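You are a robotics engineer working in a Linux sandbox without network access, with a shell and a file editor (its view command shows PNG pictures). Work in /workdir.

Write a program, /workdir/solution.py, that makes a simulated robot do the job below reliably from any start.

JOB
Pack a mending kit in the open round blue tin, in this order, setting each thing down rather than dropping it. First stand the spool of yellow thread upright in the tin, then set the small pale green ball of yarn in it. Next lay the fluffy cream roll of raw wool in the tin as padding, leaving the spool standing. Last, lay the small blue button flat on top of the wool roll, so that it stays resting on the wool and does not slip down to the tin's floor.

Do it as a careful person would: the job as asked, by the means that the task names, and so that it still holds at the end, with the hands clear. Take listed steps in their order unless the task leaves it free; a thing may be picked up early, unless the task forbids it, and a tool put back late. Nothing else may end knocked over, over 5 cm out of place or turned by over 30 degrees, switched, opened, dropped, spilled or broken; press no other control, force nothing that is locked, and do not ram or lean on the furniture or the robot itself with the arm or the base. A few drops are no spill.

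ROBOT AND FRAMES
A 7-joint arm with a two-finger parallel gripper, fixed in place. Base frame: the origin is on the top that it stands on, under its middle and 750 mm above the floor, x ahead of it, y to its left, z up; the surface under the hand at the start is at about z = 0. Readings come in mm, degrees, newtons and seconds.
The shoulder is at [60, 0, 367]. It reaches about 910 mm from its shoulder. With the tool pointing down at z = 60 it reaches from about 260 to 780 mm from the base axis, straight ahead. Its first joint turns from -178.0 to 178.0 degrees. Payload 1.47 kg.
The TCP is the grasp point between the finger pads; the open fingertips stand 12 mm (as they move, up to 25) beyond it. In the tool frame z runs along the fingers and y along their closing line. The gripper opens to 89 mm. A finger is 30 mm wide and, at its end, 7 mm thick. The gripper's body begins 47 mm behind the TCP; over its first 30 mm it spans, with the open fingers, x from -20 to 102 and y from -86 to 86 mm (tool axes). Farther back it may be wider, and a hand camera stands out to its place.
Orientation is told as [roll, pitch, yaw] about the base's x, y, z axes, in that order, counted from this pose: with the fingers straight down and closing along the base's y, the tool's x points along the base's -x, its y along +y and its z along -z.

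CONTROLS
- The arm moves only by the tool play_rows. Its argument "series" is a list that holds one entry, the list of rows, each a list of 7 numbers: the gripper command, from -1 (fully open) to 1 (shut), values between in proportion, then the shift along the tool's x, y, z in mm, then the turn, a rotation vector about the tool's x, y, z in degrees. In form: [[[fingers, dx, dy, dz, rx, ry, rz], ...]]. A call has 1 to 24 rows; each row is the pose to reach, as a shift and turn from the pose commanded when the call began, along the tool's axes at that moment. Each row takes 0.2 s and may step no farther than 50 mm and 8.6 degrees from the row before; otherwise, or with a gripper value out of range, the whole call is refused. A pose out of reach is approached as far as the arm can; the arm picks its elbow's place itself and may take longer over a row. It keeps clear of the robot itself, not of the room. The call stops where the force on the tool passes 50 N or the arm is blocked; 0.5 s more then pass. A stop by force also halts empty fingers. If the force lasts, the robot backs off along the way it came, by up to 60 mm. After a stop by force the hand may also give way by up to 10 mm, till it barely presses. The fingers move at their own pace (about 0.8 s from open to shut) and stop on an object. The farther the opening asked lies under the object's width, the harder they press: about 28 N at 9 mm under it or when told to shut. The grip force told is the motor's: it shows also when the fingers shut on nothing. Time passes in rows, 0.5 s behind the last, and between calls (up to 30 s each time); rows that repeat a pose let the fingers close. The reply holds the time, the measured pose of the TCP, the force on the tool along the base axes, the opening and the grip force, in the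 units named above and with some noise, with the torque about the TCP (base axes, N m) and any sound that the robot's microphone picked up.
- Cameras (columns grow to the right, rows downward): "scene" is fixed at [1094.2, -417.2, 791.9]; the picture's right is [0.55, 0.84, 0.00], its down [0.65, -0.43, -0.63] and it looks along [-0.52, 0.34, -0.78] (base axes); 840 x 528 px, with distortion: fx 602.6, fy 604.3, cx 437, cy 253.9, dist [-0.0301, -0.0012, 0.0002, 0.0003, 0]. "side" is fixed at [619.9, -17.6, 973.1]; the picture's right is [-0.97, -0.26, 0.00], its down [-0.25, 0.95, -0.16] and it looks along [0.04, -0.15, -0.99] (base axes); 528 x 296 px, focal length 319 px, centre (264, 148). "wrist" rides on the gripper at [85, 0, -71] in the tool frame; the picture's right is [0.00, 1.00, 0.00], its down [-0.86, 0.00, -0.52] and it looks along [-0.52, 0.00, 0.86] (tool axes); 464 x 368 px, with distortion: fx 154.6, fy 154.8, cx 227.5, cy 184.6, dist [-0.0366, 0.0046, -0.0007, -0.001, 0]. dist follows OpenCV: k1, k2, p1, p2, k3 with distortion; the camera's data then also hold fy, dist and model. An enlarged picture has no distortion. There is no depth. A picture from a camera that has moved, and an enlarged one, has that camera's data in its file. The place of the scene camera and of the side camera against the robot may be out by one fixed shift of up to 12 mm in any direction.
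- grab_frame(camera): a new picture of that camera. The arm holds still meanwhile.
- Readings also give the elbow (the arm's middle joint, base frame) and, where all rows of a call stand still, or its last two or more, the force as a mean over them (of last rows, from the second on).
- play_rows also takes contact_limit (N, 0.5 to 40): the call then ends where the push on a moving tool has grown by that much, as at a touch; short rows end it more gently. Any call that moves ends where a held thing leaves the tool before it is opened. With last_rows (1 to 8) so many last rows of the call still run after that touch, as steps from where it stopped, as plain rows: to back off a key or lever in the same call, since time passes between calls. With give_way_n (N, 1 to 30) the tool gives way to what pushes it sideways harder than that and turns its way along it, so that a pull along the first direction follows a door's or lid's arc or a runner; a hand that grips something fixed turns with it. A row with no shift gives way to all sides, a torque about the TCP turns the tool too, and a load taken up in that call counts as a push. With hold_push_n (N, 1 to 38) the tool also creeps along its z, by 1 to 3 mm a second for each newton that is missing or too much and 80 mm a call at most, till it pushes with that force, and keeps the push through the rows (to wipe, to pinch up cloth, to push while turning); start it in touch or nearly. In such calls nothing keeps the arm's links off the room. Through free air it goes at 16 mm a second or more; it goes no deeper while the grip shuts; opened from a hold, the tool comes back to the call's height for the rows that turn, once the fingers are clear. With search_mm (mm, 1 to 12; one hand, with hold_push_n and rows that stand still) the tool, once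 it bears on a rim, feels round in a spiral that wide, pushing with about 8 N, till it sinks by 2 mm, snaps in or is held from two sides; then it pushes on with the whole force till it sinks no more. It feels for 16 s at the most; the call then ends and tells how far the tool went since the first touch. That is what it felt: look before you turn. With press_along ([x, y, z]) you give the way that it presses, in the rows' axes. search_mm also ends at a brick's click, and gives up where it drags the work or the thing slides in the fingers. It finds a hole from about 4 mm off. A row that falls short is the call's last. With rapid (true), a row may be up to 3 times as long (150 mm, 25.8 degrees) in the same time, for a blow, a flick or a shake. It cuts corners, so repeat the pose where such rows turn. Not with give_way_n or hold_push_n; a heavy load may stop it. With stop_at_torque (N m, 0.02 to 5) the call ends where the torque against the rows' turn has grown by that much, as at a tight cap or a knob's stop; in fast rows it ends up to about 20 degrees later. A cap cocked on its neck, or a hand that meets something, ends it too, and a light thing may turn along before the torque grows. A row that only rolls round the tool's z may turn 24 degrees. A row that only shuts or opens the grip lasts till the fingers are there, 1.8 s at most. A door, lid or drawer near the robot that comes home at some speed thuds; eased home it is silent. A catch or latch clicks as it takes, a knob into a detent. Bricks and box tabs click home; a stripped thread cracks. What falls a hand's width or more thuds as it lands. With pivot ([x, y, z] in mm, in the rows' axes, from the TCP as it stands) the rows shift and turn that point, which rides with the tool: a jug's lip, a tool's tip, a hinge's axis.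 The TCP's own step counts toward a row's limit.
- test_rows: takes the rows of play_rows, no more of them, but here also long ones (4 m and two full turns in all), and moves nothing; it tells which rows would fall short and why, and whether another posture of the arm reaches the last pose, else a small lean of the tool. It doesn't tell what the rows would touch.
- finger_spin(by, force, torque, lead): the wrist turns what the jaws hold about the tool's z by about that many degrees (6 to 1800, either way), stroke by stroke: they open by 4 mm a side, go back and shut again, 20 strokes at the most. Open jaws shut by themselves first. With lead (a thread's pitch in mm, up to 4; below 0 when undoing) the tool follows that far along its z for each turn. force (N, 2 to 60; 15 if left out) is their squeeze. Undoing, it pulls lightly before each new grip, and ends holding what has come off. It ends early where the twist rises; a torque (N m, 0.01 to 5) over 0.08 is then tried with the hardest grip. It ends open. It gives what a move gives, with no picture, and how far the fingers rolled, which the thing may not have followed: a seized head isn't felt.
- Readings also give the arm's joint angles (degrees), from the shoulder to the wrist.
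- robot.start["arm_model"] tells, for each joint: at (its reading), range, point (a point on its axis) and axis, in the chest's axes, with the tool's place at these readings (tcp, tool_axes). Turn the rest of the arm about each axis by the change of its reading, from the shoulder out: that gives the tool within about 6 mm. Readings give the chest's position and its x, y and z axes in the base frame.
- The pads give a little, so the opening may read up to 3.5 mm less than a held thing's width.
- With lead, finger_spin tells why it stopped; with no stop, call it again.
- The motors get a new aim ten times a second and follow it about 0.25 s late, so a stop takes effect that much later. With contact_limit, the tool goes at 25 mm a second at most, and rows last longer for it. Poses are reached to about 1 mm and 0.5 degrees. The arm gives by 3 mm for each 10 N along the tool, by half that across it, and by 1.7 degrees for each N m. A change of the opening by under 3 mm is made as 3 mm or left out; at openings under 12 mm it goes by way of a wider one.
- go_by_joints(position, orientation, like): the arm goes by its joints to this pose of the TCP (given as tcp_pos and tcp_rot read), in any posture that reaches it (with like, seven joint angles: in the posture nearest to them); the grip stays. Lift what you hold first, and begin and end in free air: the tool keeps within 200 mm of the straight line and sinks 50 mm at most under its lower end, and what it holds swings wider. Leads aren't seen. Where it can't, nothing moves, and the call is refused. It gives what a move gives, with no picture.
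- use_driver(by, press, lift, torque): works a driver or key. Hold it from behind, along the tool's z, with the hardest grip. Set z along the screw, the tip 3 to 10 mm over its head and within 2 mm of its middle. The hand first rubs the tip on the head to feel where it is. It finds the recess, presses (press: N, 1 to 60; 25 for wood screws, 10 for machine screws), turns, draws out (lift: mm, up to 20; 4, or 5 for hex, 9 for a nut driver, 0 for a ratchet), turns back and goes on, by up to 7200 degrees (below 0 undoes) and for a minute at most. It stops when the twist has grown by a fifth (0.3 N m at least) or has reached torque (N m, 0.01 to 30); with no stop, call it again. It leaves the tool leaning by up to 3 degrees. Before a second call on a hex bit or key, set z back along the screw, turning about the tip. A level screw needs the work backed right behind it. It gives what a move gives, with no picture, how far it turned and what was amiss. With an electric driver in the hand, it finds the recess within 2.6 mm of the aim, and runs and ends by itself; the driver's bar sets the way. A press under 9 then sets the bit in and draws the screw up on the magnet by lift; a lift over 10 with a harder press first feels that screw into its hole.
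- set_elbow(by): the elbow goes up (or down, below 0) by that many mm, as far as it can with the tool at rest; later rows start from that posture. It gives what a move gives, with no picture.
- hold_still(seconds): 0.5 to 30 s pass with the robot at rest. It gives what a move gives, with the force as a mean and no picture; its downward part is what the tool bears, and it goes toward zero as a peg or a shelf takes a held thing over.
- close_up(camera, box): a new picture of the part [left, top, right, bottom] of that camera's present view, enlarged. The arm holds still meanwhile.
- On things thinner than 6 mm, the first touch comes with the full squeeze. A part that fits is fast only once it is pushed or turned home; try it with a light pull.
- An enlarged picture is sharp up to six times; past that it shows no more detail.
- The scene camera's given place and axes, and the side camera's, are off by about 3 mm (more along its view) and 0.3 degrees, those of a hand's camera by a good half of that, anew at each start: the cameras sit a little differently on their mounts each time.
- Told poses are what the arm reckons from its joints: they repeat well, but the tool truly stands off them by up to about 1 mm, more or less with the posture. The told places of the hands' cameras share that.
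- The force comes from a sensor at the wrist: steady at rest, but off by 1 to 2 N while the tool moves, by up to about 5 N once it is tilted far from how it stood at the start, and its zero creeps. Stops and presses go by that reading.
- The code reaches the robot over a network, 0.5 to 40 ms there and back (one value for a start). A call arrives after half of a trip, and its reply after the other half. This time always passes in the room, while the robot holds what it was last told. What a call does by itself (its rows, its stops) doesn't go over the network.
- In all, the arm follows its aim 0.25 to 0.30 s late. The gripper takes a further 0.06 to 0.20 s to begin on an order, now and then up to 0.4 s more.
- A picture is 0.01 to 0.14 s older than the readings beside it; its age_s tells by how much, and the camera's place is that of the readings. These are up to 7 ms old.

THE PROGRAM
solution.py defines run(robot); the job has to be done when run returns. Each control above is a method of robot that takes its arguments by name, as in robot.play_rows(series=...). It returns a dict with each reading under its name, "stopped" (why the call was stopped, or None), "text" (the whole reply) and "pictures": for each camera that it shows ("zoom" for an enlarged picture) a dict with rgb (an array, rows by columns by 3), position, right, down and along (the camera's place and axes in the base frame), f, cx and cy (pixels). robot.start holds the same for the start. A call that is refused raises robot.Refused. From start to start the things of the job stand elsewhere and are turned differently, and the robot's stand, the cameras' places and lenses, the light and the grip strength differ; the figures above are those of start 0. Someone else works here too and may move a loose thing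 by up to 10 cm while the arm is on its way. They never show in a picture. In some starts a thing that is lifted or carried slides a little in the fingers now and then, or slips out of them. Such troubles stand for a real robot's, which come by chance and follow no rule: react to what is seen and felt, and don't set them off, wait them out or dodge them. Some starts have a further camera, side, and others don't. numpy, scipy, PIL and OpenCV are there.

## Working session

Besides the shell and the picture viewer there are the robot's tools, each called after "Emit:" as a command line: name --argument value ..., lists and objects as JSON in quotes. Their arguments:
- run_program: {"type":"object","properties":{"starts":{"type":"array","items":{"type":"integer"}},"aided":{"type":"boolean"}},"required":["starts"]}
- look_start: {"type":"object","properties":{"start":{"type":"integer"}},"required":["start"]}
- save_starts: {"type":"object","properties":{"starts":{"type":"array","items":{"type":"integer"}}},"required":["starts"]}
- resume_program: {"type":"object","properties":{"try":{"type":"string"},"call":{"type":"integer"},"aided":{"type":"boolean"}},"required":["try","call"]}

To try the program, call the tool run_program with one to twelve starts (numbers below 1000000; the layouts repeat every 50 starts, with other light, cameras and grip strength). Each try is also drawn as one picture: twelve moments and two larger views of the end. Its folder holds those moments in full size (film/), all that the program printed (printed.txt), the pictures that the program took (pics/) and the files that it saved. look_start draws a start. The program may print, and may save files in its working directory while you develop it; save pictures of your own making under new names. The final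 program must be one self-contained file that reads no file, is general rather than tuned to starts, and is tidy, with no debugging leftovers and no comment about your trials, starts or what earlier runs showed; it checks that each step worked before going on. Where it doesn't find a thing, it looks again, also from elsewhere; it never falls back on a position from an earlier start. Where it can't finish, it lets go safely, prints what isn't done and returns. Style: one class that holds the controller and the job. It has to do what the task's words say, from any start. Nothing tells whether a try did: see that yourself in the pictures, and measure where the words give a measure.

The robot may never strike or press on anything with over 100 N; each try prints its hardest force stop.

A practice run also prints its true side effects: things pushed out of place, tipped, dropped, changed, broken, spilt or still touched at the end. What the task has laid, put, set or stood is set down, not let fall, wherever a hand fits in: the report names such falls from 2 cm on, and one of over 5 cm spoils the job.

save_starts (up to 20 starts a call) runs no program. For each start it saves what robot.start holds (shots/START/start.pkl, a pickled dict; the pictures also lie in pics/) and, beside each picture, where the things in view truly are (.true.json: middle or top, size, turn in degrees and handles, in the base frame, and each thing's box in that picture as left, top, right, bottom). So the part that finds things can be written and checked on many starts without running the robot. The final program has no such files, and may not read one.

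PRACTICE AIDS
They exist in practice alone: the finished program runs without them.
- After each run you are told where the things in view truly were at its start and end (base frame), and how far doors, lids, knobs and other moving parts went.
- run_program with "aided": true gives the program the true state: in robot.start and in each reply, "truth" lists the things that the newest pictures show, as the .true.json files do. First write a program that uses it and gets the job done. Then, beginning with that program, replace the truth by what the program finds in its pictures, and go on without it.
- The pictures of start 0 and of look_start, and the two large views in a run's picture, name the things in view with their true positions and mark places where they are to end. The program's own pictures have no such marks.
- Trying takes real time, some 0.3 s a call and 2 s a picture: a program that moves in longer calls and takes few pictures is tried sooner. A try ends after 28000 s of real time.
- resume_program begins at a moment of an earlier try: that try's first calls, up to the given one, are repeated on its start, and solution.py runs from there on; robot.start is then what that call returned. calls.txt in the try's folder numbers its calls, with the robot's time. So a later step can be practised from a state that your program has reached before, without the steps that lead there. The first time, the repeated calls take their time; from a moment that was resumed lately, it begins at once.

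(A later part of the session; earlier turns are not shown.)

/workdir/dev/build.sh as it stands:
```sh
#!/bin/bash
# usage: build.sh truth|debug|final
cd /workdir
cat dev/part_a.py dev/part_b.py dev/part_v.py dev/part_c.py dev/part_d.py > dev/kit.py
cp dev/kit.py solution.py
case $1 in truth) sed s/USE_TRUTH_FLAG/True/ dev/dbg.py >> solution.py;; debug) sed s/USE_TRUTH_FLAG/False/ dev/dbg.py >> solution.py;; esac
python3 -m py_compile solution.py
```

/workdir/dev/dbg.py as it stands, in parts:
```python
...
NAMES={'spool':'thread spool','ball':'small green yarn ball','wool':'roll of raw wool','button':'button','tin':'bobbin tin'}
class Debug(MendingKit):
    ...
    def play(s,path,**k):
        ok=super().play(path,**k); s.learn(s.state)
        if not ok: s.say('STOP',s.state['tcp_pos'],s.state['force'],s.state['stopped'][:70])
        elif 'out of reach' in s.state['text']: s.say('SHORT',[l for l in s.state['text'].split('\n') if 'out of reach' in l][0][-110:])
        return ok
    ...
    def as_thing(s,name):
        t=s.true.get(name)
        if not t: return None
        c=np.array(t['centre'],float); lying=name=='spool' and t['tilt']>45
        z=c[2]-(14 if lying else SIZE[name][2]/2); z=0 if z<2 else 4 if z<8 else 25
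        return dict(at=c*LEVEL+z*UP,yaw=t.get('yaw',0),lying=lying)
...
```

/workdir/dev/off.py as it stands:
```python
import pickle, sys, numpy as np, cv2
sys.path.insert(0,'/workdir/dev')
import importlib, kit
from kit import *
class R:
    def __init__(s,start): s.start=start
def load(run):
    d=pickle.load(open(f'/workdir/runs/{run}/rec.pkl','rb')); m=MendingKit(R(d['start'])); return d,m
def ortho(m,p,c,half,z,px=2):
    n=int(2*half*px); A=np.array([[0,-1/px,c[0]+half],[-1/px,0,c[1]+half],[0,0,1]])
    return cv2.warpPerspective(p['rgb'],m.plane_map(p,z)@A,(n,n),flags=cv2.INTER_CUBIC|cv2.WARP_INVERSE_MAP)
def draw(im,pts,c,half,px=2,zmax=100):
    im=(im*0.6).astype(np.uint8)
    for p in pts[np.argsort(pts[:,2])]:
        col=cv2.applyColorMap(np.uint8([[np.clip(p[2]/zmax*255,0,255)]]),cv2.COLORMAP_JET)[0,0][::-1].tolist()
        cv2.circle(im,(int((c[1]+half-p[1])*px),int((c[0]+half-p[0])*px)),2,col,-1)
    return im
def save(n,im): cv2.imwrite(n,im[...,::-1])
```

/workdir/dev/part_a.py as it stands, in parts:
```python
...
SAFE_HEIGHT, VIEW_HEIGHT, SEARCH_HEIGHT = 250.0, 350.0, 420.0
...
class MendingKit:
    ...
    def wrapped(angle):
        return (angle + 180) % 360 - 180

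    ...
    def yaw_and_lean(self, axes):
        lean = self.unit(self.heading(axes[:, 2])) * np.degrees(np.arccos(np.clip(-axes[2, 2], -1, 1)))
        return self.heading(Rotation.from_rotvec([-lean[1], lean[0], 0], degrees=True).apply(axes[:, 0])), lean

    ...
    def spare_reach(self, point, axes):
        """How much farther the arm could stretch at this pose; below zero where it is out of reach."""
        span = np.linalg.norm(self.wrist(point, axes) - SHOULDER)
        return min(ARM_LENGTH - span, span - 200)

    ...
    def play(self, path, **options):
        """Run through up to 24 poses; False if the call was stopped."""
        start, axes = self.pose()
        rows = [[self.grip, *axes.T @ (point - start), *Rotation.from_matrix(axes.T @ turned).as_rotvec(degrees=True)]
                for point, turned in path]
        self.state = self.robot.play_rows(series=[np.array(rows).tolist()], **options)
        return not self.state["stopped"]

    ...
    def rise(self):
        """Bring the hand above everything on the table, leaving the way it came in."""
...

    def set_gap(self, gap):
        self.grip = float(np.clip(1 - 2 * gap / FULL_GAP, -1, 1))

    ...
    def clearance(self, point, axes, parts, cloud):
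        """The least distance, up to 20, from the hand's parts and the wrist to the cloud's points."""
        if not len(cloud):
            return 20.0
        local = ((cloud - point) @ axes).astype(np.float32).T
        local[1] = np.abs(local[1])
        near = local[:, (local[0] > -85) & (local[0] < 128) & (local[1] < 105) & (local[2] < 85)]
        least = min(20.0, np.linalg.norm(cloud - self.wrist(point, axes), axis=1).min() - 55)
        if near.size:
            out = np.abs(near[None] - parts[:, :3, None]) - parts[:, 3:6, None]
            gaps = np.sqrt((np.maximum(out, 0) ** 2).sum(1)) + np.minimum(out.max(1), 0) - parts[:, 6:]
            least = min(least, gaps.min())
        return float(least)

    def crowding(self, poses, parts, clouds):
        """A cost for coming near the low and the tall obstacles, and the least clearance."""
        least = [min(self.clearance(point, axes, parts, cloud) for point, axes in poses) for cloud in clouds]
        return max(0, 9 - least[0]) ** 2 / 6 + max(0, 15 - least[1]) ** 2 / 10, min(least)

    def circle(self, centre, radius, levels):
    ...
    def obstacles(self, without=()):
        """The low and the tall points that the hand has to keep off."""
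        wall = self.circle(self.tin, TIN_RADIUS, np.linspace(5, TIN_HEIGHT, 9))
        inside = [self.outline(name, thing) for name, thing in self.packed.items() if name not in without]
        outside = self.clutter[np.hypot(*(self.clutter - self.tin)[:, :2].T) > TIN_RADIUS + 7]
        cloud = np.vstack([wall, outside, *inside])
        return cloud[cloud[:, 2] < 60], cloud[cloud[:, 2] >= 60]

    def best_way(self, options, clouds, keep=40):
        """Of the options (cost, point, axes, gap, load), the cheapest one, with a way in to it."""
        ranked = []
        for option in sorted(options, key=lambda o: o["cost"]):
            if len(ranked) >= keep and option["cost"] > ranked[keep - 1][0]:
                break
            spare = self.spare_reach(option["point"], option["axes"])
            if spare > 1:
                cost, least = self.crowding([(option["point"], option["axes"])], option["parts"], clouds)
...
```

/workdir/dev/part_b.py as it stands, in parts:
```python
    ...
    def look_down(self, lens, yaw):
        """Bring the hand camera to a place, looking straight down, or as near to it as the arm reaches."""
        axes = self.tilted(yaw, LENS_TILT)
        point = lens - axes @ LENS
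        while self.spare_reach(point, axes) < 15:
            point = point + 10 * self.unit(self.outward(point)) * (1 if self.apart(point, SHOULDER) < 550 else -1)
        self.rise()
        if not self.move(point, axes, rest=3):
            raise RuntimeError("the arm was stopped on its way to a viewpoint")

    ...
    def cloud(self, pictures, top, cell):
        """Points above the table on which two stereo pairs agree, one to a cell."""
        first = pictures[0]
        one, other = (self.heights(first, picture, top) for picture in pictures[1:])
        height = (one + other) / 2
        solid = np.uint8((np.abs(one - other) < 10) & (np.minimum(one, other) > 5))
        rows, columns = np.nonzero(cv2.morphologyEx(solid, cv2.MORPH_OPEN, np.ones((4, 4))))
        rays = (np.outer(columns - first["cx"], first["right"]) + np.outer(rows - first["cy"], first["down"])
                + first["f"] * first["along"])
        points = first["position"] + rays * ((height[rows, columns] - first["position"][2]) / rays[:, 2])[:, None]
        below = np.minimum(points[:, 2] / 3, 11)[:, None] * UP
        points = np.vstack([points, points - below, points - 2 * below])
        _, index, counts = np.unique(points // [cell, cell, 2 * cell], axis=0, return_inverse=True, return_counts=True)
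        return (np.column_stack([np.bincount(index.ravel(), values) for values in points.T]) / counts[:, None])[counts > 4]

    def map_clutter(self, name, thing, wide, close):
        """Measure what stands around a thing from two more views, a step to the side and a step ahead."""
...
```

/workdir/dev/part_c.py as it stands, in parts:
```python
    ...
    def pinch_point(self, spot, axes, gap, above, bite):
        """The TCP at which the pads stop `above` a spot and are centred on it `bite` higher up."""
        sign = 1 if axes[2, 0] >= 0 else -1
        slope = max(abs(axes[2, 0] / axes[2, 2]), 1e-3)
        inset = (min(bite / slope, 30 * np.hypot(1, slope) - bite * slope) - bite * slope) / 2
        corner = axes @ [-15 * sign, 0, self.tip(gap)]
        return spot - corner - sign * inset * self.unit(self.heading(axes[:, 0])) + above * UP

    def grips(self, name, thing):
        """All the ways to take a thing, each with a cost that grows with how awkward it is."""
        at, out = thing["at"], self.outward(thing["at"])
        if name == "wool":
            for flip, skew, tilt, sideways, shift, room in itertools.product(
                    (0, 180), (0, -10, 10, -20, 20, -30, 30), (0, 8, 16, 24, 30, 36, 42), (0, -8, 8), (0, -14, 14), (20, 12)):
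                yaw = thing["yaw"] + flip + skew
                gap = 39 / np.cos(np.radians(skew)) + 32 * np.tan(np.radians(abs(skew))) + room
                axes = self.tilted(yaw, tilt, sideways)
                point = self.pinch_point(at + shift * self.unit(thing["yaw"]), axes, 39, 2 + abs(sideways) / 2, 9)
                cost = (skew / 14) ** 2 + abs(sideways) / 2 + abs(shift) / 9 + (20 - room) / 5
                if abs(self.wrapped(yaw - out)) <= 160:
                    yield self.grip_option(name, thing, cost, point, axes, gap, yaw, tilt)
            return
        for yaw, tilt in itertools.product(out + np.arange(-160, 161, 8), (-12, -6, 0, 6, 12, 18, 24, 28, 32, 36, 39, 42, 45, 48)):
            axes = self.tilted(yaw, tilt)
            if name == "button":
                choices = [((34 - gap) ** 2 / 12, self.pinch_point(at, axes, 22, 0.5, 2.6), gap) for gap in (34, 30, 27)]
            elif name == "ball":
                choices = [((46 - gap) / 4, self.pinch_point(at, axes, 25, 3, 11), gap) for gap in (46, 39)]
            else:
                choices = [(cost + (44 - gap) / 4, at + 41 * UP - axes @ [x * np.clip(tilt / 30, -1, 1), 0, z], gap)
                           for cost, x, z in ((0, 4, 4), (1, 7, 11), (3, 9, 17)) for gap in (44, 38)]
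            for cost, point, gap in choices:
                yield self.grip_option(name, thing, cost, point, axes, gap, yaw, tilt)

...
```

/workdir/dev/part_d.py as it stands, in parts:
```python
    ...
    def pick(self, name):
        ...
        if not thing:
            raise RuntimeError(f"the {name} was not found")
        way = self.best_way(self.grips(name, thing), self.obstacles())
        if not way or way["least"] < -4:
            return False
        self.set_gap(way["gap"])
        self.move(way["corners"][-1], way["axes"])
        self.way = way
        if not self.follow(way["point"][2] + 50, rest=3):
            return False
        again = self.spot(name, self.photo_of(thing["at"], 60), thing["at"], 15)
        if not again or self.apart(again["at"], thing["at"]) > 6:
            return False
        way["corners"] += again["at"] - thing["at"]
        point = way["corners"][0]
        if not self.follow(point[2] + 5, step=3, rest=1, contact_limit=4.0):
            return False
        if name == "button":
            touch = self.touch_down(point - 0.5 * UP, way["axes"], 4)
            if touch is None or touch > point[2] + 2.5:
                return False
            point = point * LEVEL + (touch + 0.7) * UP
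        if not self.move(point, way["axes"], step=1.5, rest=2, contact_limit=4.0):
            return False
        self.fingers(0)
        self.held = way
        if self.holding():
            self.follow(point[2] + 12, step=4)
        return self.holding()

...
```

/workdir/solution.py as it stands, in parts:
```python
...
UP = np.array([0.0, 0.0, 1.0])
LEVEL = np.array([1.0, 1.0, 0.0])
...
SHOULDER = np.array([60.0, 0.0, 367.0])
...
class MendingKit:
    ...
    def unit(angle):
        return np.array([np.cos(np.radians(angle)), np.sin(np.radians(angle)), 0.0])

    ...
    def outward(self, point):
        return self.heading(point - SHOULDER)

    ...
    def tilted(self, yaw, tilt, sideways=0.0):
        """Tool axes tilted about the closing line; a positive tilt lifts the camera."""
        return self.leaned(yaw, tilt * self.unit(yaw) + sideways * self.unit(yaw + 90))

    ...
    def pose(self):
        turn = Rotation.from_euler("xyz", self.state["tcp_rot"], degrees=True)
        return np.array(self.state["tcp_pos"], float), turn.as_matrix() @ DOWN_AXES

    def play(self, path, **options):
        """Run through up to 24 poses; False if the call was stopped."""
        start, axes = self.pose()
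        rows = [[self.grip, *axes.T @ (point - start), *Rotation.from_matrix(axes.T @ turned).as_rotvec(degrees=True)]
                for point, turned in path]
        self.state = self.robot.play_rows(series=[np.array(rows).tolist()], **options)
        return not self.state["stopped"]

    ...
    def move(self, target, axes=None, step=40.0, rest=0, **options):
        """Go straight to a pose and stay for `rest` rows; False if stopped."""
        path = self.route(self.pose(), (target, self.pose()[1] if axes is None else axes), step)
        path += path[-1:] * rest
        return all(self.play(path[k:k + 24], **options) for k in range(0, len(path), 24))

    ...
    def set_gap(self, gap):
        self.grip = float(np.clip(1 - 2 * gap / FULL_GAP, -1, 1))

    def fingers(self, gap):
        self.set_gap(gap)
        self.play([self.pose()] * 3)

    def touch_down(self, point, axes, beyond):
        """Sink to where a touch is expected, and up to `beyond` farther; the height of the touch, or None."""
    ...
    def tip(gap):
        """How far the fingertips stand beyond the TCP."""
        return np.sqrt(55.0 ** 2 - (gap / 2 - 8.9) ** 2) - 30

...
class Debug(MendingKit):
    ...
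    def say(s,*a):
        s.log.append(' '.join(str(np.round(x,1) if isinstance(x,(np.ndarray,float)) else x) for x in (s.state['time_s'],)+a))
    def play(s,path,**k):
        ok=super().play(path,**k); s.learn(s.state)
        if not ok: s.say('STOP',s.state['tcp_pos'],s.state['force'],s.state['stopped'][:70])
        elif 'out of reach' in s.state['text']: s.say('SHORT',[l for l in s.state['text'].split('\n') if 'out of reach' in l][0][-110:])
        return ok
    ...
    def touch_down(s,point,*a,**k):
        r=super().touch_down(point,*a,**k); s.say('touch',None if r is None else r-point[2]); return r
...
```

```bash
cd /workdir && for s in 0 14 28 1; do echo == $s; cat runs/011_start$s/log.txt | cut -c1-220; done
```

```text
== 0
0.0 start [-89.3, 42.1, 102.2, 132.9, -45.7, 66.3, -140.6] [467.0, 30.6, 257.3] [114.0, -188.1, 592.1]
1.8 moved [-42.0, 48.4, 70.8, 83.0, -45.6, 80.7, -150.2] [658.5, 45.1, 299.5] [264.1, -117.1, 548.9]
3.4 elbow [-13.1, 28.2, 22.4, 85.7, -11.1, 68.3, -169.0] [658.3, 45.0, 299.5] [240.9, -21.0, 602.2]
3.4 time_s: 3.4
tcp_pos: [658.3, 45.0, 299.5]
tcp_rot: [0.0, 0.0, 0.0]
force: [0.3, 0.1, -0.1]
torque: [0.0, 0.05, 0.0]
finger_gap: 88.7
grip_force: 0.1
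joint angles: [-13.1, 28.2, 22.4, 85.7, -11.1, 68.3, -169.0]
elbow: [240.9, -21.0, 602.2]
out of reach, approached as far as the arm can: row 1
chest p
11.5 look [-19.1, -24.7, 15.2, 155.2, 16.5, 18.3, -12.0] [486.3, -43.8, 315.1] [-7.9, 38.0, 654.0]
14.3 far [-23.7, 48.9, 3.2, 78.8, -8.2, 7.8, 5.6] [809.0, -284.2, 249.6] [295.1, -100.0, 520.2]
17.6 SHORT each, approached as far as the arm can: row 14 (row 14: the arm is stretched; short by 2.0 mm and 4.0 degrees)
17.6 far2 [-34.6, 78.7, 38.0, 18.6, -4.4, 67.1, -61.8] [806.2, -283.3, 249.5] [322.0, -141.1, 383.9]
22.1 side [-36.5, 59.5, 46.7, 54.2, -12.4, 92.1, -115.5] [672.4, -62.7, 250.0] [301.0, -130.0, 485.1]
31.6 side2 [9.4, 52.0, -12.1, 54.9, -14.3, 92.0, 127.7] [671.9, -62.8, 248.8] [321.1, 31.9, 506.8]
38.4 look [4.4, -24.3, -11.7, 155.1, -13.1, 18.1, 9.8] [487.3, -43.8, 315.5] [-12.9, -15.9, 655.0]
41.1 far [-11.3, 49.8, -11.0, 77.7, 27.5, 9.3, -19.6] [808.5, -284.4, 249.9] [310.1, -60.1, 517.1]
== 14
0.0 start [87.2, 60.4, -113.7, 124.9, 52.7, 90.2, 135.8] [463.3, -5.2, 331.9] [119.9, 242.0, 530.0]
1.6 moved [48.3, 60.3, -85.1, 81.6, 59.8, 90.1, 147.9] [659.4, -7.9, 299.3] [270.1, 157.0, 508.1]
3.4 elbow [17.0, 28.2, -23.0, 85.6, 11.4, 68.4, 172.2] [660.3, -8.2, 300.3] [239.0, 33.0, 602.0]
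3.4 time_s: 3.4
tcp_pos: [660.3, -8.2, 300.3]
tcp_rot: [0.0, -0.1, 0.1]
force: [-0.1, -0.1, -0.1]
torque: [0.0, -0.02, 0.0]
finger_gap: 88.8
grip_force: 0.1
joint angles: [17.0, 28.2, -23.0, 85.6, 11.4, 68.4, 172.2]
elbow: [239.0, 33.0, 602.0]
out of reach, approached as far as the arm can: row 1
chest 
12.8 look [52.1, -37.8, -2.5, 164.6, -3.8, 22.2, 2.8] [300.6, 287.6, 315.1] [-22.9, -111.0, 631.1]
16.0 far [41.7, 49.0, -7.4, 78.8, 20.7, 8.1, -15.1] [714.6, 459.1, 249.5] [254.8, 164.7, 519.9]
19.7 SHORT each, approached as far as the arm can: row 14 (row 14: the arm is stretched; short by 2.0 mm and 4.0 degrees)
19.7 far2 [23.0, 75.8, 21.7, 21.6, 12.5, 65.9, -64.4] [714.1, 458.6, 250.1] [325.0, 132.8, 391.9]
24.1 side [14.1, 42.7, 38.5, 79.7, 0.1, 81.5, -122.0] [419.8, 429.2, 250.5] [274.1, 88.0, 554.9]
33.6 side2 [69.9, 37.4, -14.6, 79.7, -15.0, 82.4, 130.8] [420.0, 429.9, 249.8] [147.2, 200.1, 569.1]
40.3 look [68.7, -39.9, -22.5, 163.3, -30.3, 25.7, 21.2] [300.9, 286.8, 316.0] [23.9, -148.2, 623.0]
43.5 far [54.4, 52.8, -24.9, 75.0, 51.3, 14.5, -33.9] [714.8, 460.1, 249.9] [230.0, 200.0, 506.1]
== 28
0.0 start [-84.0, -48.9, 57.2, 131.8, 39.5, 82.2, 135.0] [417.7, -59.0, 347.5] [83.1, 205.1, 580.8]
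1.0 moved [-78.3, -52.9, 56.9, 142.9, 43.0, 77.3, 132.7] [385.4, -53.6, 300.1] [59.0, 221.1, 566.1]
2.6 elbow [-28.2, -27.1, 17.5, 146.3, 8.8, 60.0, 162.9] [385.7, -54.1, 299.7] [-11.0, 56.1, 651.0]
2.6 time_s: 2.6
tcp_pos: [385.7, -54.1, 299.7]
tcp_rot: [-0.2, 0.0, 0.2]
force: [0.2, 0.3, -0.2]
torque: [-0.04, 0.03, -0.01]
finger_gap: 88.8
grip_force: 0.0
joint angles: [-28.2, -27.1, 17.5, 146.3, 8.8, 60.0, 162.9]
elbow: [-11.0, 56.1, 651.0]
out of reach, approached as far as the arm can: row 1
che
11.7 look [40.9, -20.8, 2.5, 153.0, 2.5, 16.7, -1.8] [383.5, 303.0, 314.8] [17.0, -34.1, 660.1]
14.4 far [30.7, 48.5, -2.7, 79.6, 7.2, 6.9, -5.3] [765.5, 377.5, 251.5] [279.8, 127.1, 522.0]
17.7 SHORT each, approached as far as the arm can: row 14 (row 14: the arm is stretched; short by 2.0 mm and 4.0 degrees)
17.7 far2 [14.0, 75.6, 30.4, 23.6, 4.0, 64.7, -63.2] [764.5, 376.9, 250.1] [339.9, 96.9, 395.9]
22.1 side [18.2, 62.7, 41.4, 44.0, -9.8, 96.2, -117.5] [520.2, 429.5, 250.9] [313.9, 120.2, 466.0]
31.6 side2 [58.4, 59.2, -15.8, 42.5, -10.8, 97.1, 125.1] [520.1, 430.2, 249.8] [218.1, 229.1, 474.0]
38.4 look [55.0, -21.2, -13.5, 152.7, -13.7, 17.1, 10.5] [384.4, 302.9, 315.2] [36.9, -55.0, 659.0]
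41.1 far [36.6, 49.6, -9.4, 78.0, 26.3, 8.6, -19.5] [765.5, 378.4, 249.2] [270.9, 146.1, 518.1]
== 1
0.0 start [107.6, -52.7, -75.7, 113.5, -50.5, 86.5, -135.2] [517.9, 54.3, 336.1] [176.9, -199.0, 555.0]
1.4 moved [83.6, -63.3, -59.5, 142.0, -50.6, 85.6, -128.5] [387.2, 39.1, 299.4] [76.8, -252.8, 523.0]
3.1 elbow [30.3, -27.8, -21.8, 146.1, -11.4, 60.5, -163.3] [387.8, 38.9, 299.4] [-11.1, -63.7, 649.0]
3.1 time_s: 3.1
tcp_pos: [387.8, 38.9, 299.4]
tcp_rot: [0.1, 0.0, -0.1]
force: [-0.2, -0.4, -0.2]
torque: [0.06, -0.03, 0.01]
finger_gap: 88.9
grip_force: 0.1
joint angles: [30.3, -27.8, -21.8, 146.1, -11.4, 60.5, -163.3]
elbow: [-11.1, -63.7, 649.0]
out of reach, approached as far as the arm can: row 1
9.6 look [23.6, -31.3, 26.1, 157.6, 31.3, 22.4, -22.6] [341.5, 295.2, 315.5] [-52.1, -24.0, 641.8]
12.3 far [22.9, 49.2, 9.3, 78.5, -24.4, 8.1, 17.6] [743.8, 415.6, 252.1] [291.9, 108.1, 518.8]
15.9 SHORT each, approached as far as the arm can: row 14 (row 14: the arm is stretched; short by 1.0 mm and 4.0 degrees)
15.9 far2 [15.4, 78.8, 48.1, 20.9, -14.7, 66.3, -59.5] [742.4, 415.7, 250.7] [332.9, 115.8, 389.0]
20.2 side [5.2, 60.5, 61.3, 65.6, -22.6, 89.2, -109.4] [469.6, 430.8, 249.4] [322.0, 70.2, 489.0]
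29.9 side2 [54.4, 45.7, 2.0, 64.2, -23.9, 90.8, 133.9] [469.8, 429.9, 250.3] [202.1, 201.1, 534.1]
36.6 look [49.8, -29.1, -4.2, 159.3, -5.2, 18.5, 3.8] [342.0, 295.1, 314.6] [1.0, -76.0, 648.9]
39.5 far [37.2, 49.0, -6.5, 78.8, 16.6, 8.0, -12.2] [743.2, 416.2, 249.9] [267.0, 150.1, 520.0]
```

```bash
cd /workdir && cat > dev/exp2.py <<'EOF'

def run(robot):
    d=Debug(robot); s=d
    try:
        j=s.state['joint angles']; p,a=s.pose()
        s.move(SHOULDER*LEVEL+(600 if j[1]>0 else 330)*s.unit(s.outward(p))+300*UP)
        s.move(s.pose()[0],s.tilted(s.outward(p),0))
        s.state=robot.set_elbow(by=300)
        b=lambda: np.array(s.true['button']['centre'])
        out=s.outward(b()); s.set_gap(32)
        s.move(b()*LEVEL+250*UP,s.tilted(out,0))
        for tilt,inset,back in [(0,15,.7),(0,15,.2),(6,8,.2),(12,3,.2),(18,3.6,.7),(18,3.6,.2),(18,1,.2),(18,-1.5,.2),(32,2.5,.2),(32,.5,.2),(32,-1.5,.2),(45,2,.2),(45,0,.2),(45,-2,.2),(32,.5,-.4),(45,0,-.4)]:
            if s.true['button']['tilt']>20 or b()[2]>4: s.say('lost',s.true['button']); break
            axes=s.tilted(out,tilt); at=b()*LEVEL
            point=at-axes@[-15,0,s.tip(32)]-inset*s.unit(out)
            s.move(point+25*UP,axes,step=20,rest=2); s.move(point+4*UP,axes,step=5,rest=1)
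            t=s.touch_down(point,axes,4)
            s.move(point*LEVEL+(t+back)*UP,axes,step=1,rest=2); z=s.pose()[0][2]-t; f0=s.state['force']
            s.fingers(0); g=s.state['finger_gap']; f=s.state['force']; b1=b()-at
            ok=s.move(point+25*UP,step=4,rest=1)
            rel=lambda: (np.round(b()-(s.pose()[0]-point)-at,1),s.true['button']['tilt'],s.state['finger_gap'])
            r1=rel()
            if ok and g>15:
                P=s.pose()[0]
                s.play([(P+[0,0,0],axes),(P+[30,0,10],axes),(P+[-10,0,-5],axes),(P+[0,40,10],axes),(P+[0,-5,-5],axes),(P+[0,0,40],axes),(P,axes),(P,axes)])
                r2=rel()
                s.move(point+4*UP,axes,step=5); s.touch_down(point,axes,3)
            else: r2=None
            s.fingers(32); s.move(point+25*UP,axes,step=8)
            s.say('RES',tilt,inset,back,'z',z,f0,'gap',g,f,b1,r1,r2)
    finally:
        open('log.txt','w').write('\n'.join(d.log)+'\n')
EOF
dev/build.sh truth && cat dev/exp2.py >> solution.py
```

```text
(no output)
```

Emit:
run_program --starts '[1]' --aided true

```text
start 1: the program ran to its end; ended at 290 s after 179 calls; force stops 0; side effects: none; picture: runs/012_start1/film.png
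truly, at the start (base frame, mm): thread spool middle [717.0, 469.0, 22.0], turned 94.0 degrees; bobbin tin middle [470.0, 430.0, 43.0], turned 0.0 degrees; small green yarn ball middle [322.0, 649.0, 14.0]; roll of raw wool middle [666.0, 320.0, 11.0], turned 42.0 degrees; button middle [674.0, 163.0, 2.0], turned 75.0 degrees; wide shed stick middle [435.0, 195.0, 4.0], turned 0.0 degrees; waxing sponge middle [520.0, 290.0, 14.0]; sanding block middle [370.0, 290.0, 15.0], turned 4.0 degrees
truly, at the end (base frame, mm): thread spool middle [717.0, 469.0, 22.0], turned 94.0 degrees; bobbin tin middle [470.0, 430.0, 43.0], turned 0.0 degrees; small green yarn ball middle [322.0, 649.0, 14.0]; roll of raw wool middle [666.0, 320.0, 11.0], turned 42.0 degrees; button middle [673.0, 193.0, 2.0], turned 91.0 degrees; waxing sponge middle [520.0, 290.0, 14.0]; wide shed stick middle [435.0, 195.0, 4.0], turned 0.0 degrees; thread spool middle [640.0, 435.0, 22.0], turned 0.0 degrees; licker-in roller middle [878.0, 336.0, 79.0], turned to 0.0 degrees (shut 0.0, open 360.0); sanding block middle [370.0, 290.0, 15.0], turned 4.0 degrees; drum carder crank middle [883.0, 440.0, 106.0], turned to 0.0 degrees (shut 0.0, open 360.0); thread spool middle [640.0, 535.0, 22.0], turned 80.0 degrees
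truly, parts that move: licker-in roller turns from 0 (shut) to 360 (open) degrees: 0 at the start, 0 to 0 on the way, 0 at the end; drum carder crank turns from 0 (shut) to 360 (open) degrees: 0 at the start, 0 to 0 on the way, 0 at the end
```

```bash
cd /workdir && grep -v -e touch -e 'changed by' runs/012_start1/log.txt | cut -c1-230 | sed 's/array//g'; grep touch runs/012_start1/log.txt | awk '{printf "%s ",$3}'
```

```text
31.4 RES 0 15 0.7 z 0.9 [-0.4, 0.3, -0.5] gap 22.0 [-0.4, 0.4, -0.4] [0. 1. 2.] (([ 0.6,  0.9, -0.9]), 0, 22.0) (([ 0.4,  0.8, -0.5]), 1, 22.0)
50.5 RES 0 15 0.2 z 0.0 [-0.3, 0.3, 0.3] gap 22.0 [0.0, -0.1, 0.5] [0. 1. 2.] (([-0.3,  0.6,  0.1]), 0, 22.0) (([0.3, 0.6, 0.1]), 0, 22.0)
68.0 RES 6 8 0.2 z 0.0 [-0.2, 0.6, 0.1] gap 22.0 [-0.3, 0.9, 1.3] [0. 1. 2.] (([0. , 0.9, 0.4]), 0, 22.0) (([-0.3,  1.4,  0.2]), 0, 22.0)
85.2 RES 12 3 0.2 z 0.1 [-0.1, 0.5, 0.6] gap 22.0 [0.2, 0.1, 1.5] [0. 1. 2.] (([ 0.2,  0.9, -0.1]), 0, 22.0) (([0.7, 0.8, 0.9]), 0, 22.0)
93.6 STOP [678.2, 168.1, 37.7] [0.1, 0.6, -0.1] stopped in row 3: the held thing left the tool; the commanded pose is 
96.1 RES 18 3.6 0.7 z 1.0 [0.0, 0.8, 0.2] gap 21.3 [0.7, 0.8, 2.8] [0. 2. 2.] (([-2.2,  9.7, -7.7]), 0, 0.0) None
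113.6 RES 18 3.6 0.2 z -0.1 [0.0, 0.8, -0.1] gap 21.7 [0.3, 1.0, 0.9] [0. 2. 2.] (([-0.1,  1.2,  0.7]), 0, 21.7) (([-0. ,  1.3,  0.5]), 0, 21.7)
131.1 RES 18 1 0.2 z 0.2 [0.4, 0.7, 0.5] gap 21.7 [0.5, 0.3, 1.0] [0. 1. 2.] (([-0. ,  1.6,  0.7]), 0, 21.7) (([-0.9,  1.2,  0.5]), 0, 21.7)
148.6 RES 18 -1.5 0.2 z 0.0 [0.1, 0.4, 0.4] gap 21.7 [0.0, 0.5, 0.7] [-1.  1.  2.] (([-0.9,  1.6,  0.6]), 0, 21.7) (([-0.6,  1.5,  0.9]), 1, 21.7)
166.2 RES 32 2.5 0.2 z -0.5 [0.2, 1.0, -0.1] gap 21.7 [0.3, 0.9, 0.9] [-1.  2.  2.] (([-0.3,  1.4,  0.2]), 0, 21.7) (([-0.2,  0.9,  0.7]), 1, 21.7)
183.6 RES 32 0.5 0.2 z 0.1 [0.0, 1.0, 0.4] gap 21.7 [0.6, 0.6, 1.4] [-1.  0.  2.] (([-1.1,  1.4,  1. ]), 0, 21.7) (([-0.4,  1.6,  0.2]), 1, 21.7)
201.2 RES 32 -1.5 0.2 z 0.1 [-0.1, 0.7, 0.3] gap 21.7 [0.3, 0.7, 0.9] [-1.  1.  2.] (([-0.2,  0.8, -0. ]), 0, 21.7) (([-0.5,  1.8,  0.1]), 0, 21.7)
219.5 RES 45 2 0.2 z -0.2 [0.0, 0.9, 0.1] gap 21.3 [-0.3, 1.1, 0.8] [0. 2. 2.] (([0.6, 1.5, 1.1]), 1, 21.3) (([-0.2,  1.5,  1.6]), 1, 21.3)
237.3 RES 45 0 0.2 z 0.0 [0.0, 0.9, 0.2] gap 21.7 [-0.1, 0.8, 0.3] [0. 1. 2.] (([-0.1,  1.3,  0.9]), 0, 21.7) (([0.3, 1.8, 0.5]), 0, 21.7)
255.1 RES 45 -2 0.2 z 0.1 [0.0, 0.8, 0.2] gap 21.7 [0.1, 1.3, 1.0] [-1.  1.  2.] (([-0.7,  0.9,  0.1]), 0, 21.7) (([-1. ,  1.1,  0.4]), 0, 21.7)
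272.4 RES 32 0.5 -0.4 z 0.0 [-0.2, 0.8, 0.4] gap 21.7 [-0.5, 0.8, 2.6] [-1.  2.  2.] (([ 0.4,  1.3, -0. ]), 0, 21.7) (([-0.1,  0.8,  0.9]), 0, 21.7)
290.2 RES 45 0 -0.4 z -0.5 [-0.3, 0.3, 0.5] gap 21.7 [0.2, 1.0, 0.9] [-1.  1.  2.] (([-0.7,  1.4,  0.6]), 0, 21.7) (([-0.7,  1.3,  0.7]), 0, 21.7)
1.3 2.3 1.2 1.7 1.2 1.5 1.0 1.5 1.0 1.1 1.3 1.0 1.8 1.1 1.6 1.3 1.4 0.9 1.2 1.0 1.4 0.9 1.1 0.7 1.2 0.6 1.2 1.0 1.2 1.1 1.2 
```

```bash
cd /workdir && df -h . | tail -1 && python3 - <<'EOF'
import re
def sub(f,a,b):
    s=open(f).read(); assert s.count(a)==1,(f,a,s.count(a)); open(f,'w').write(s.replace(a,b))
A='dev/part_a.py';B='dev/part_b.py';C='dev/part_c.py';D='dev/part_d.py'
sub(A,'''"""Run through up to 24 poses; False if the call was stopped."""''','''"""Run through up to 24 poses; False if the call was stopped or fell short."""''')
sub(A,'''return not self.state["stopped"]''','''return not self.state["stopped"] and "out of reach" not in self.state["text"]''')
sub(A,'''    def set_gap(self, gap):''','''    def raise_elbow(self):
        """Bring an elbow that hangs aside up over the shoulder, the way that leaves the first joint room to turn."""
        _, second, third, *_ = self.state["joint angles"]
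        if abs(third) > 30:
            out = self.outward(self.pose()[0])
            point = SHOULDER * LEVEL + (600 if second > 0 else 330) * self.unit(out) + 300 * UP
            self.move(point)
            self.move(point, self.tilted(out, 0))
            self.state = self.robot.set_elbow(by=300)

    def set_gap(self, gap):''')
sub(A,'''        if not len(cloud):
            return 20.0
''','''        if not len(cloud) or cloud[:, 2].max() < point[2] - 60:
            return 20.0
''')
sub(A,'''    def crowding(self, poses, parts, clouds):
        """A cost for coming near the low and the tall obstacles, and the least clearance."""
        least = [min(self.clearance(point, axes, parts, cloud) for point, axes in poses) for cloud in clouds]
        return max(0, 9 - least[0]) ** 2 / 6 + max(0, 15 - least[1]) ** 2 / 10, min(least)
''','''    def crowding(self, points, axes, parts, clouds, budget=np.inf):
        """A cost for coming near the low and the tall obstacles, counted up to a budget, and the least clearance."""
        low = tall = 20.0
        for point in points:
            low = min(low, self.clearance(point, axes, parts, clouds[0]))
            tall = min(tall, self.clearance(point, axes, parts, clouds[1]))
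            cost = max(0, 9 - low) ** 2 / 6 + max(0, 16 - tall) ** 2 / 8
            if cost > budget:
                break
        return cost, min(low, tall)
''')
s=open(A).read(); s=s[:s.index('    def best_way')]+'''    def ways(self, point, axes):
        """Ways out from a pose (up, aside or back, and up again), as their cost and their corners."""
        yaw = self.yaw_and_lean(axes)[0]
        directions = [-axes[:, 2]] + [self.unit(yaw + turn) + 0.3 * UP for turn in (180, 135, 225, 90, 270)]
        for retreat in [np.zeros(3)] + [length * d for length in (35, 70, 120) for d in directions]:
            for lift in (40, 14):
                turn = point + lift * UP
                corner = turn + retreat
                corners = np.array([point, turn, corner, corner * LEVEL + max(SAFE_HEIGHT, corner[2]) * UP])
                if min(self.spare_reach(c, axes) for c in corners) > 1:
                    yield np.linalg.norm(retreat * LEVEL) / 100 + (40 - lift) / 50, corners

    def best_way(self, options, clouds, keep=40):
        """Of the options (cost, point, axes, parts, load), the cheapest one, with a way in to it."""
        ranked = []
        for option in sorted(options, key=lambda o: o["cost"]):
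            if len(ranked) >= keep and option["cost"] > ranked[keep - 1]["total"]:
                break
            spare = self.spare_reach(option["point"], option["axes"])
            if spare > 1:
                cost, least = self.crowding([option["point"]], option["axes"], option["parts"], clouds)
                ranked.append(dict(option, total=option["cost"] + cost + max(0, 10 - spare) ** 2 / 15, least=least))
                ranked.sort(key=lambda o: o["total"])
        best = dict(total=np.inf)
        for option in ranked[:keep]:
            parts = np.vstack([option["parts"], option["load"]])
            for detour, corners in self.ways(option["point"], option["axes"]):
                budget = 2 * (best["total"] - option["total"] - detour)
                if budget > 0:
                    points = np.vstack([np.linspace(a, b, int(np.linalg.norm(b - a) / 14) + 1, endpoint=False)
                                        for a, b in zip(corners[1:], corners[2:])])
                    cost, least = self.crowding(points, option["axes"], parts, clouds, budget)
                    if cost < budget:
                        best = dict(option, total=option["total"] + detour + cost / 2, corners=corners,
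                                    least=min(least, option["least"]))
        return best if "corners" in best else None
'''
open(A,'w').write(s)
sub(B,'''np.ones((4, 4))))''','''np.ones((speck, speck))))''')
sub(B,'''        rows, columns = np.nonzero(cv2''','''        speck = max(4, round(4.2 * first["f"] / first["position"][2]))
        rows, columns = np.nonzero(cv2''')
sub(C,"self.pinch_point(at, axes, 22, 0.5, 2.6)","self.pinch_point(at, axes, 22, 0, 1.4)")
sub(D,'''            touch = self.touch_down(point - 0.5 * UP, way["axes"], 4)
            if touch is None or touch > point[2] + 2.5:
                return False
            point = point * LEVEL + (touch + 0.7) * UP
        if not self.move(point, way["axes"], step=1.5, rest=2, contact_limit=4.0):
            return False
''','''            touch = self.touch_down(point, way["axes"], 4)
            if touch is None or touch > point[2] + 3:
                return False
            point = point * LEVEL + (touch + 0.2) * UP
            self.move(point, way["axes"], rest=2)
        elif not self.move(point, way["axes"], step=1.5, rest=2, contact_limit=4.0):
            return False
''')
sub(D,'''        self.rise()
        for guess in guesses:''','''        self.raise_elbow()
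        for guess in guesses:''')
sub(D,'way["point"][2] + 50, rest=3','way["point"][2] + 40, rest=3')
G='dev/dbg.py'
sub(G,'''        if not ok: s.say('STOP',s.state['tcp_pos'],s.state['force'],s.state['stopped'][:70])
''','''        if s.held and s.held['name'] in s.true and any(t['name']==NAMES[s.held['name']] for t in s.state.get('truth',[])):
            t=s.true[s.held['name']]; p,a=s.pose(); rel=a.T@(t['centre']-p)
            if getattr(s,'rel',None) is not None and (np.linalg.norm(rel-s.rel[0])>2.5 or abs((t.get('tilt') or 0)-s.rel[1])>3): s.say('SLIDE',s.held['name'],s.rel[0],'->',rel,'tilt',s.rel[1],t.get('tilt'),'gap',s.state['finger_gap'],'tcp',p)
            s.rel=(rel,t.get('tilt') or 0)
        if not s.held: s.rel=None
        if s.state['stopped']:
            if not(k.get('contact_limit')==2.0 and 'changed by' in s.state['stopped']): s.say('STOP',s.state['tcp_pos'],s.state['force'],s.state['stopped'][:60])
''')
sub(G,"z=0 if z<2 else 4 if z<8 else 25","z=0 if z<2 else 4 if z<8 else z")
EOF
dev/build.sh truth && cd dev && cat > t2.py <<'EOF'
from off import *
import time
for run,ks in (('010_start36',((1,'spool'),(11,'ball'),(21,'wool'))),('010_start0',((1,'spool'),))):
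  d,m=load(run); P=d['pics']
  for k,name in ks:
    t=P[k]['truth'][name]; c=np.array(t['centre'])*LEVEL; m.tin=np.array(P[k]['truth']['tin']['centre'])*LEVEL
    it=iter([P[k+2],P[k+4]]); it2=iter([P[k+3],P[k+5]])
    m.move=lambda *a,**k:True; m.wide_photo=lambda:next(it); m.photo_of=lambda *a:next(it2)
    th=dict(at=c,yaw=t.get('yaw',0),lying=False); m.map_clutter(name,th,P[k],P[k+1])
    t0=time.time(); w=m.best_way(m.grips(name,th),m.obstacles()); y,l=m.yaw_and_lean(w['axes'])
    print(name,round(m.wrapped(y-m.outward(w['point']))),w['tilt'],w['gap'],round(w['cost'],1),round(w['total'],1),round(w['least'],1),np.round(w['corners'][1:3]-w['point']).tolist(),round(time.time()-t0,1))
EOF
python3 t2.py
```

```text
/dev/vda        252G  1.9G   80G   3% /
spool -57 48 44 8.0 27.9 3.9 [[0.0, 0.0, 40.0], [-15.0, 32.0, 50.0]] 3.3
ball 56 0 46 0.3 18.1 -1.4 [[0.0, 0.0, 40.0], [0.0, 0.0, 40.0]] 4.4
wool -13 36 65.24410124621494 4.8 5.1 15.4 [[0.0, 0.0, 40.0], [-19.0, -7.0, 68.0]] 1.7
spool -25 48 44 7.9 55.5 -2.4 [[0.0, 0.0, 40.0], [22.0, 27.0, 50.0]] 1.6
```

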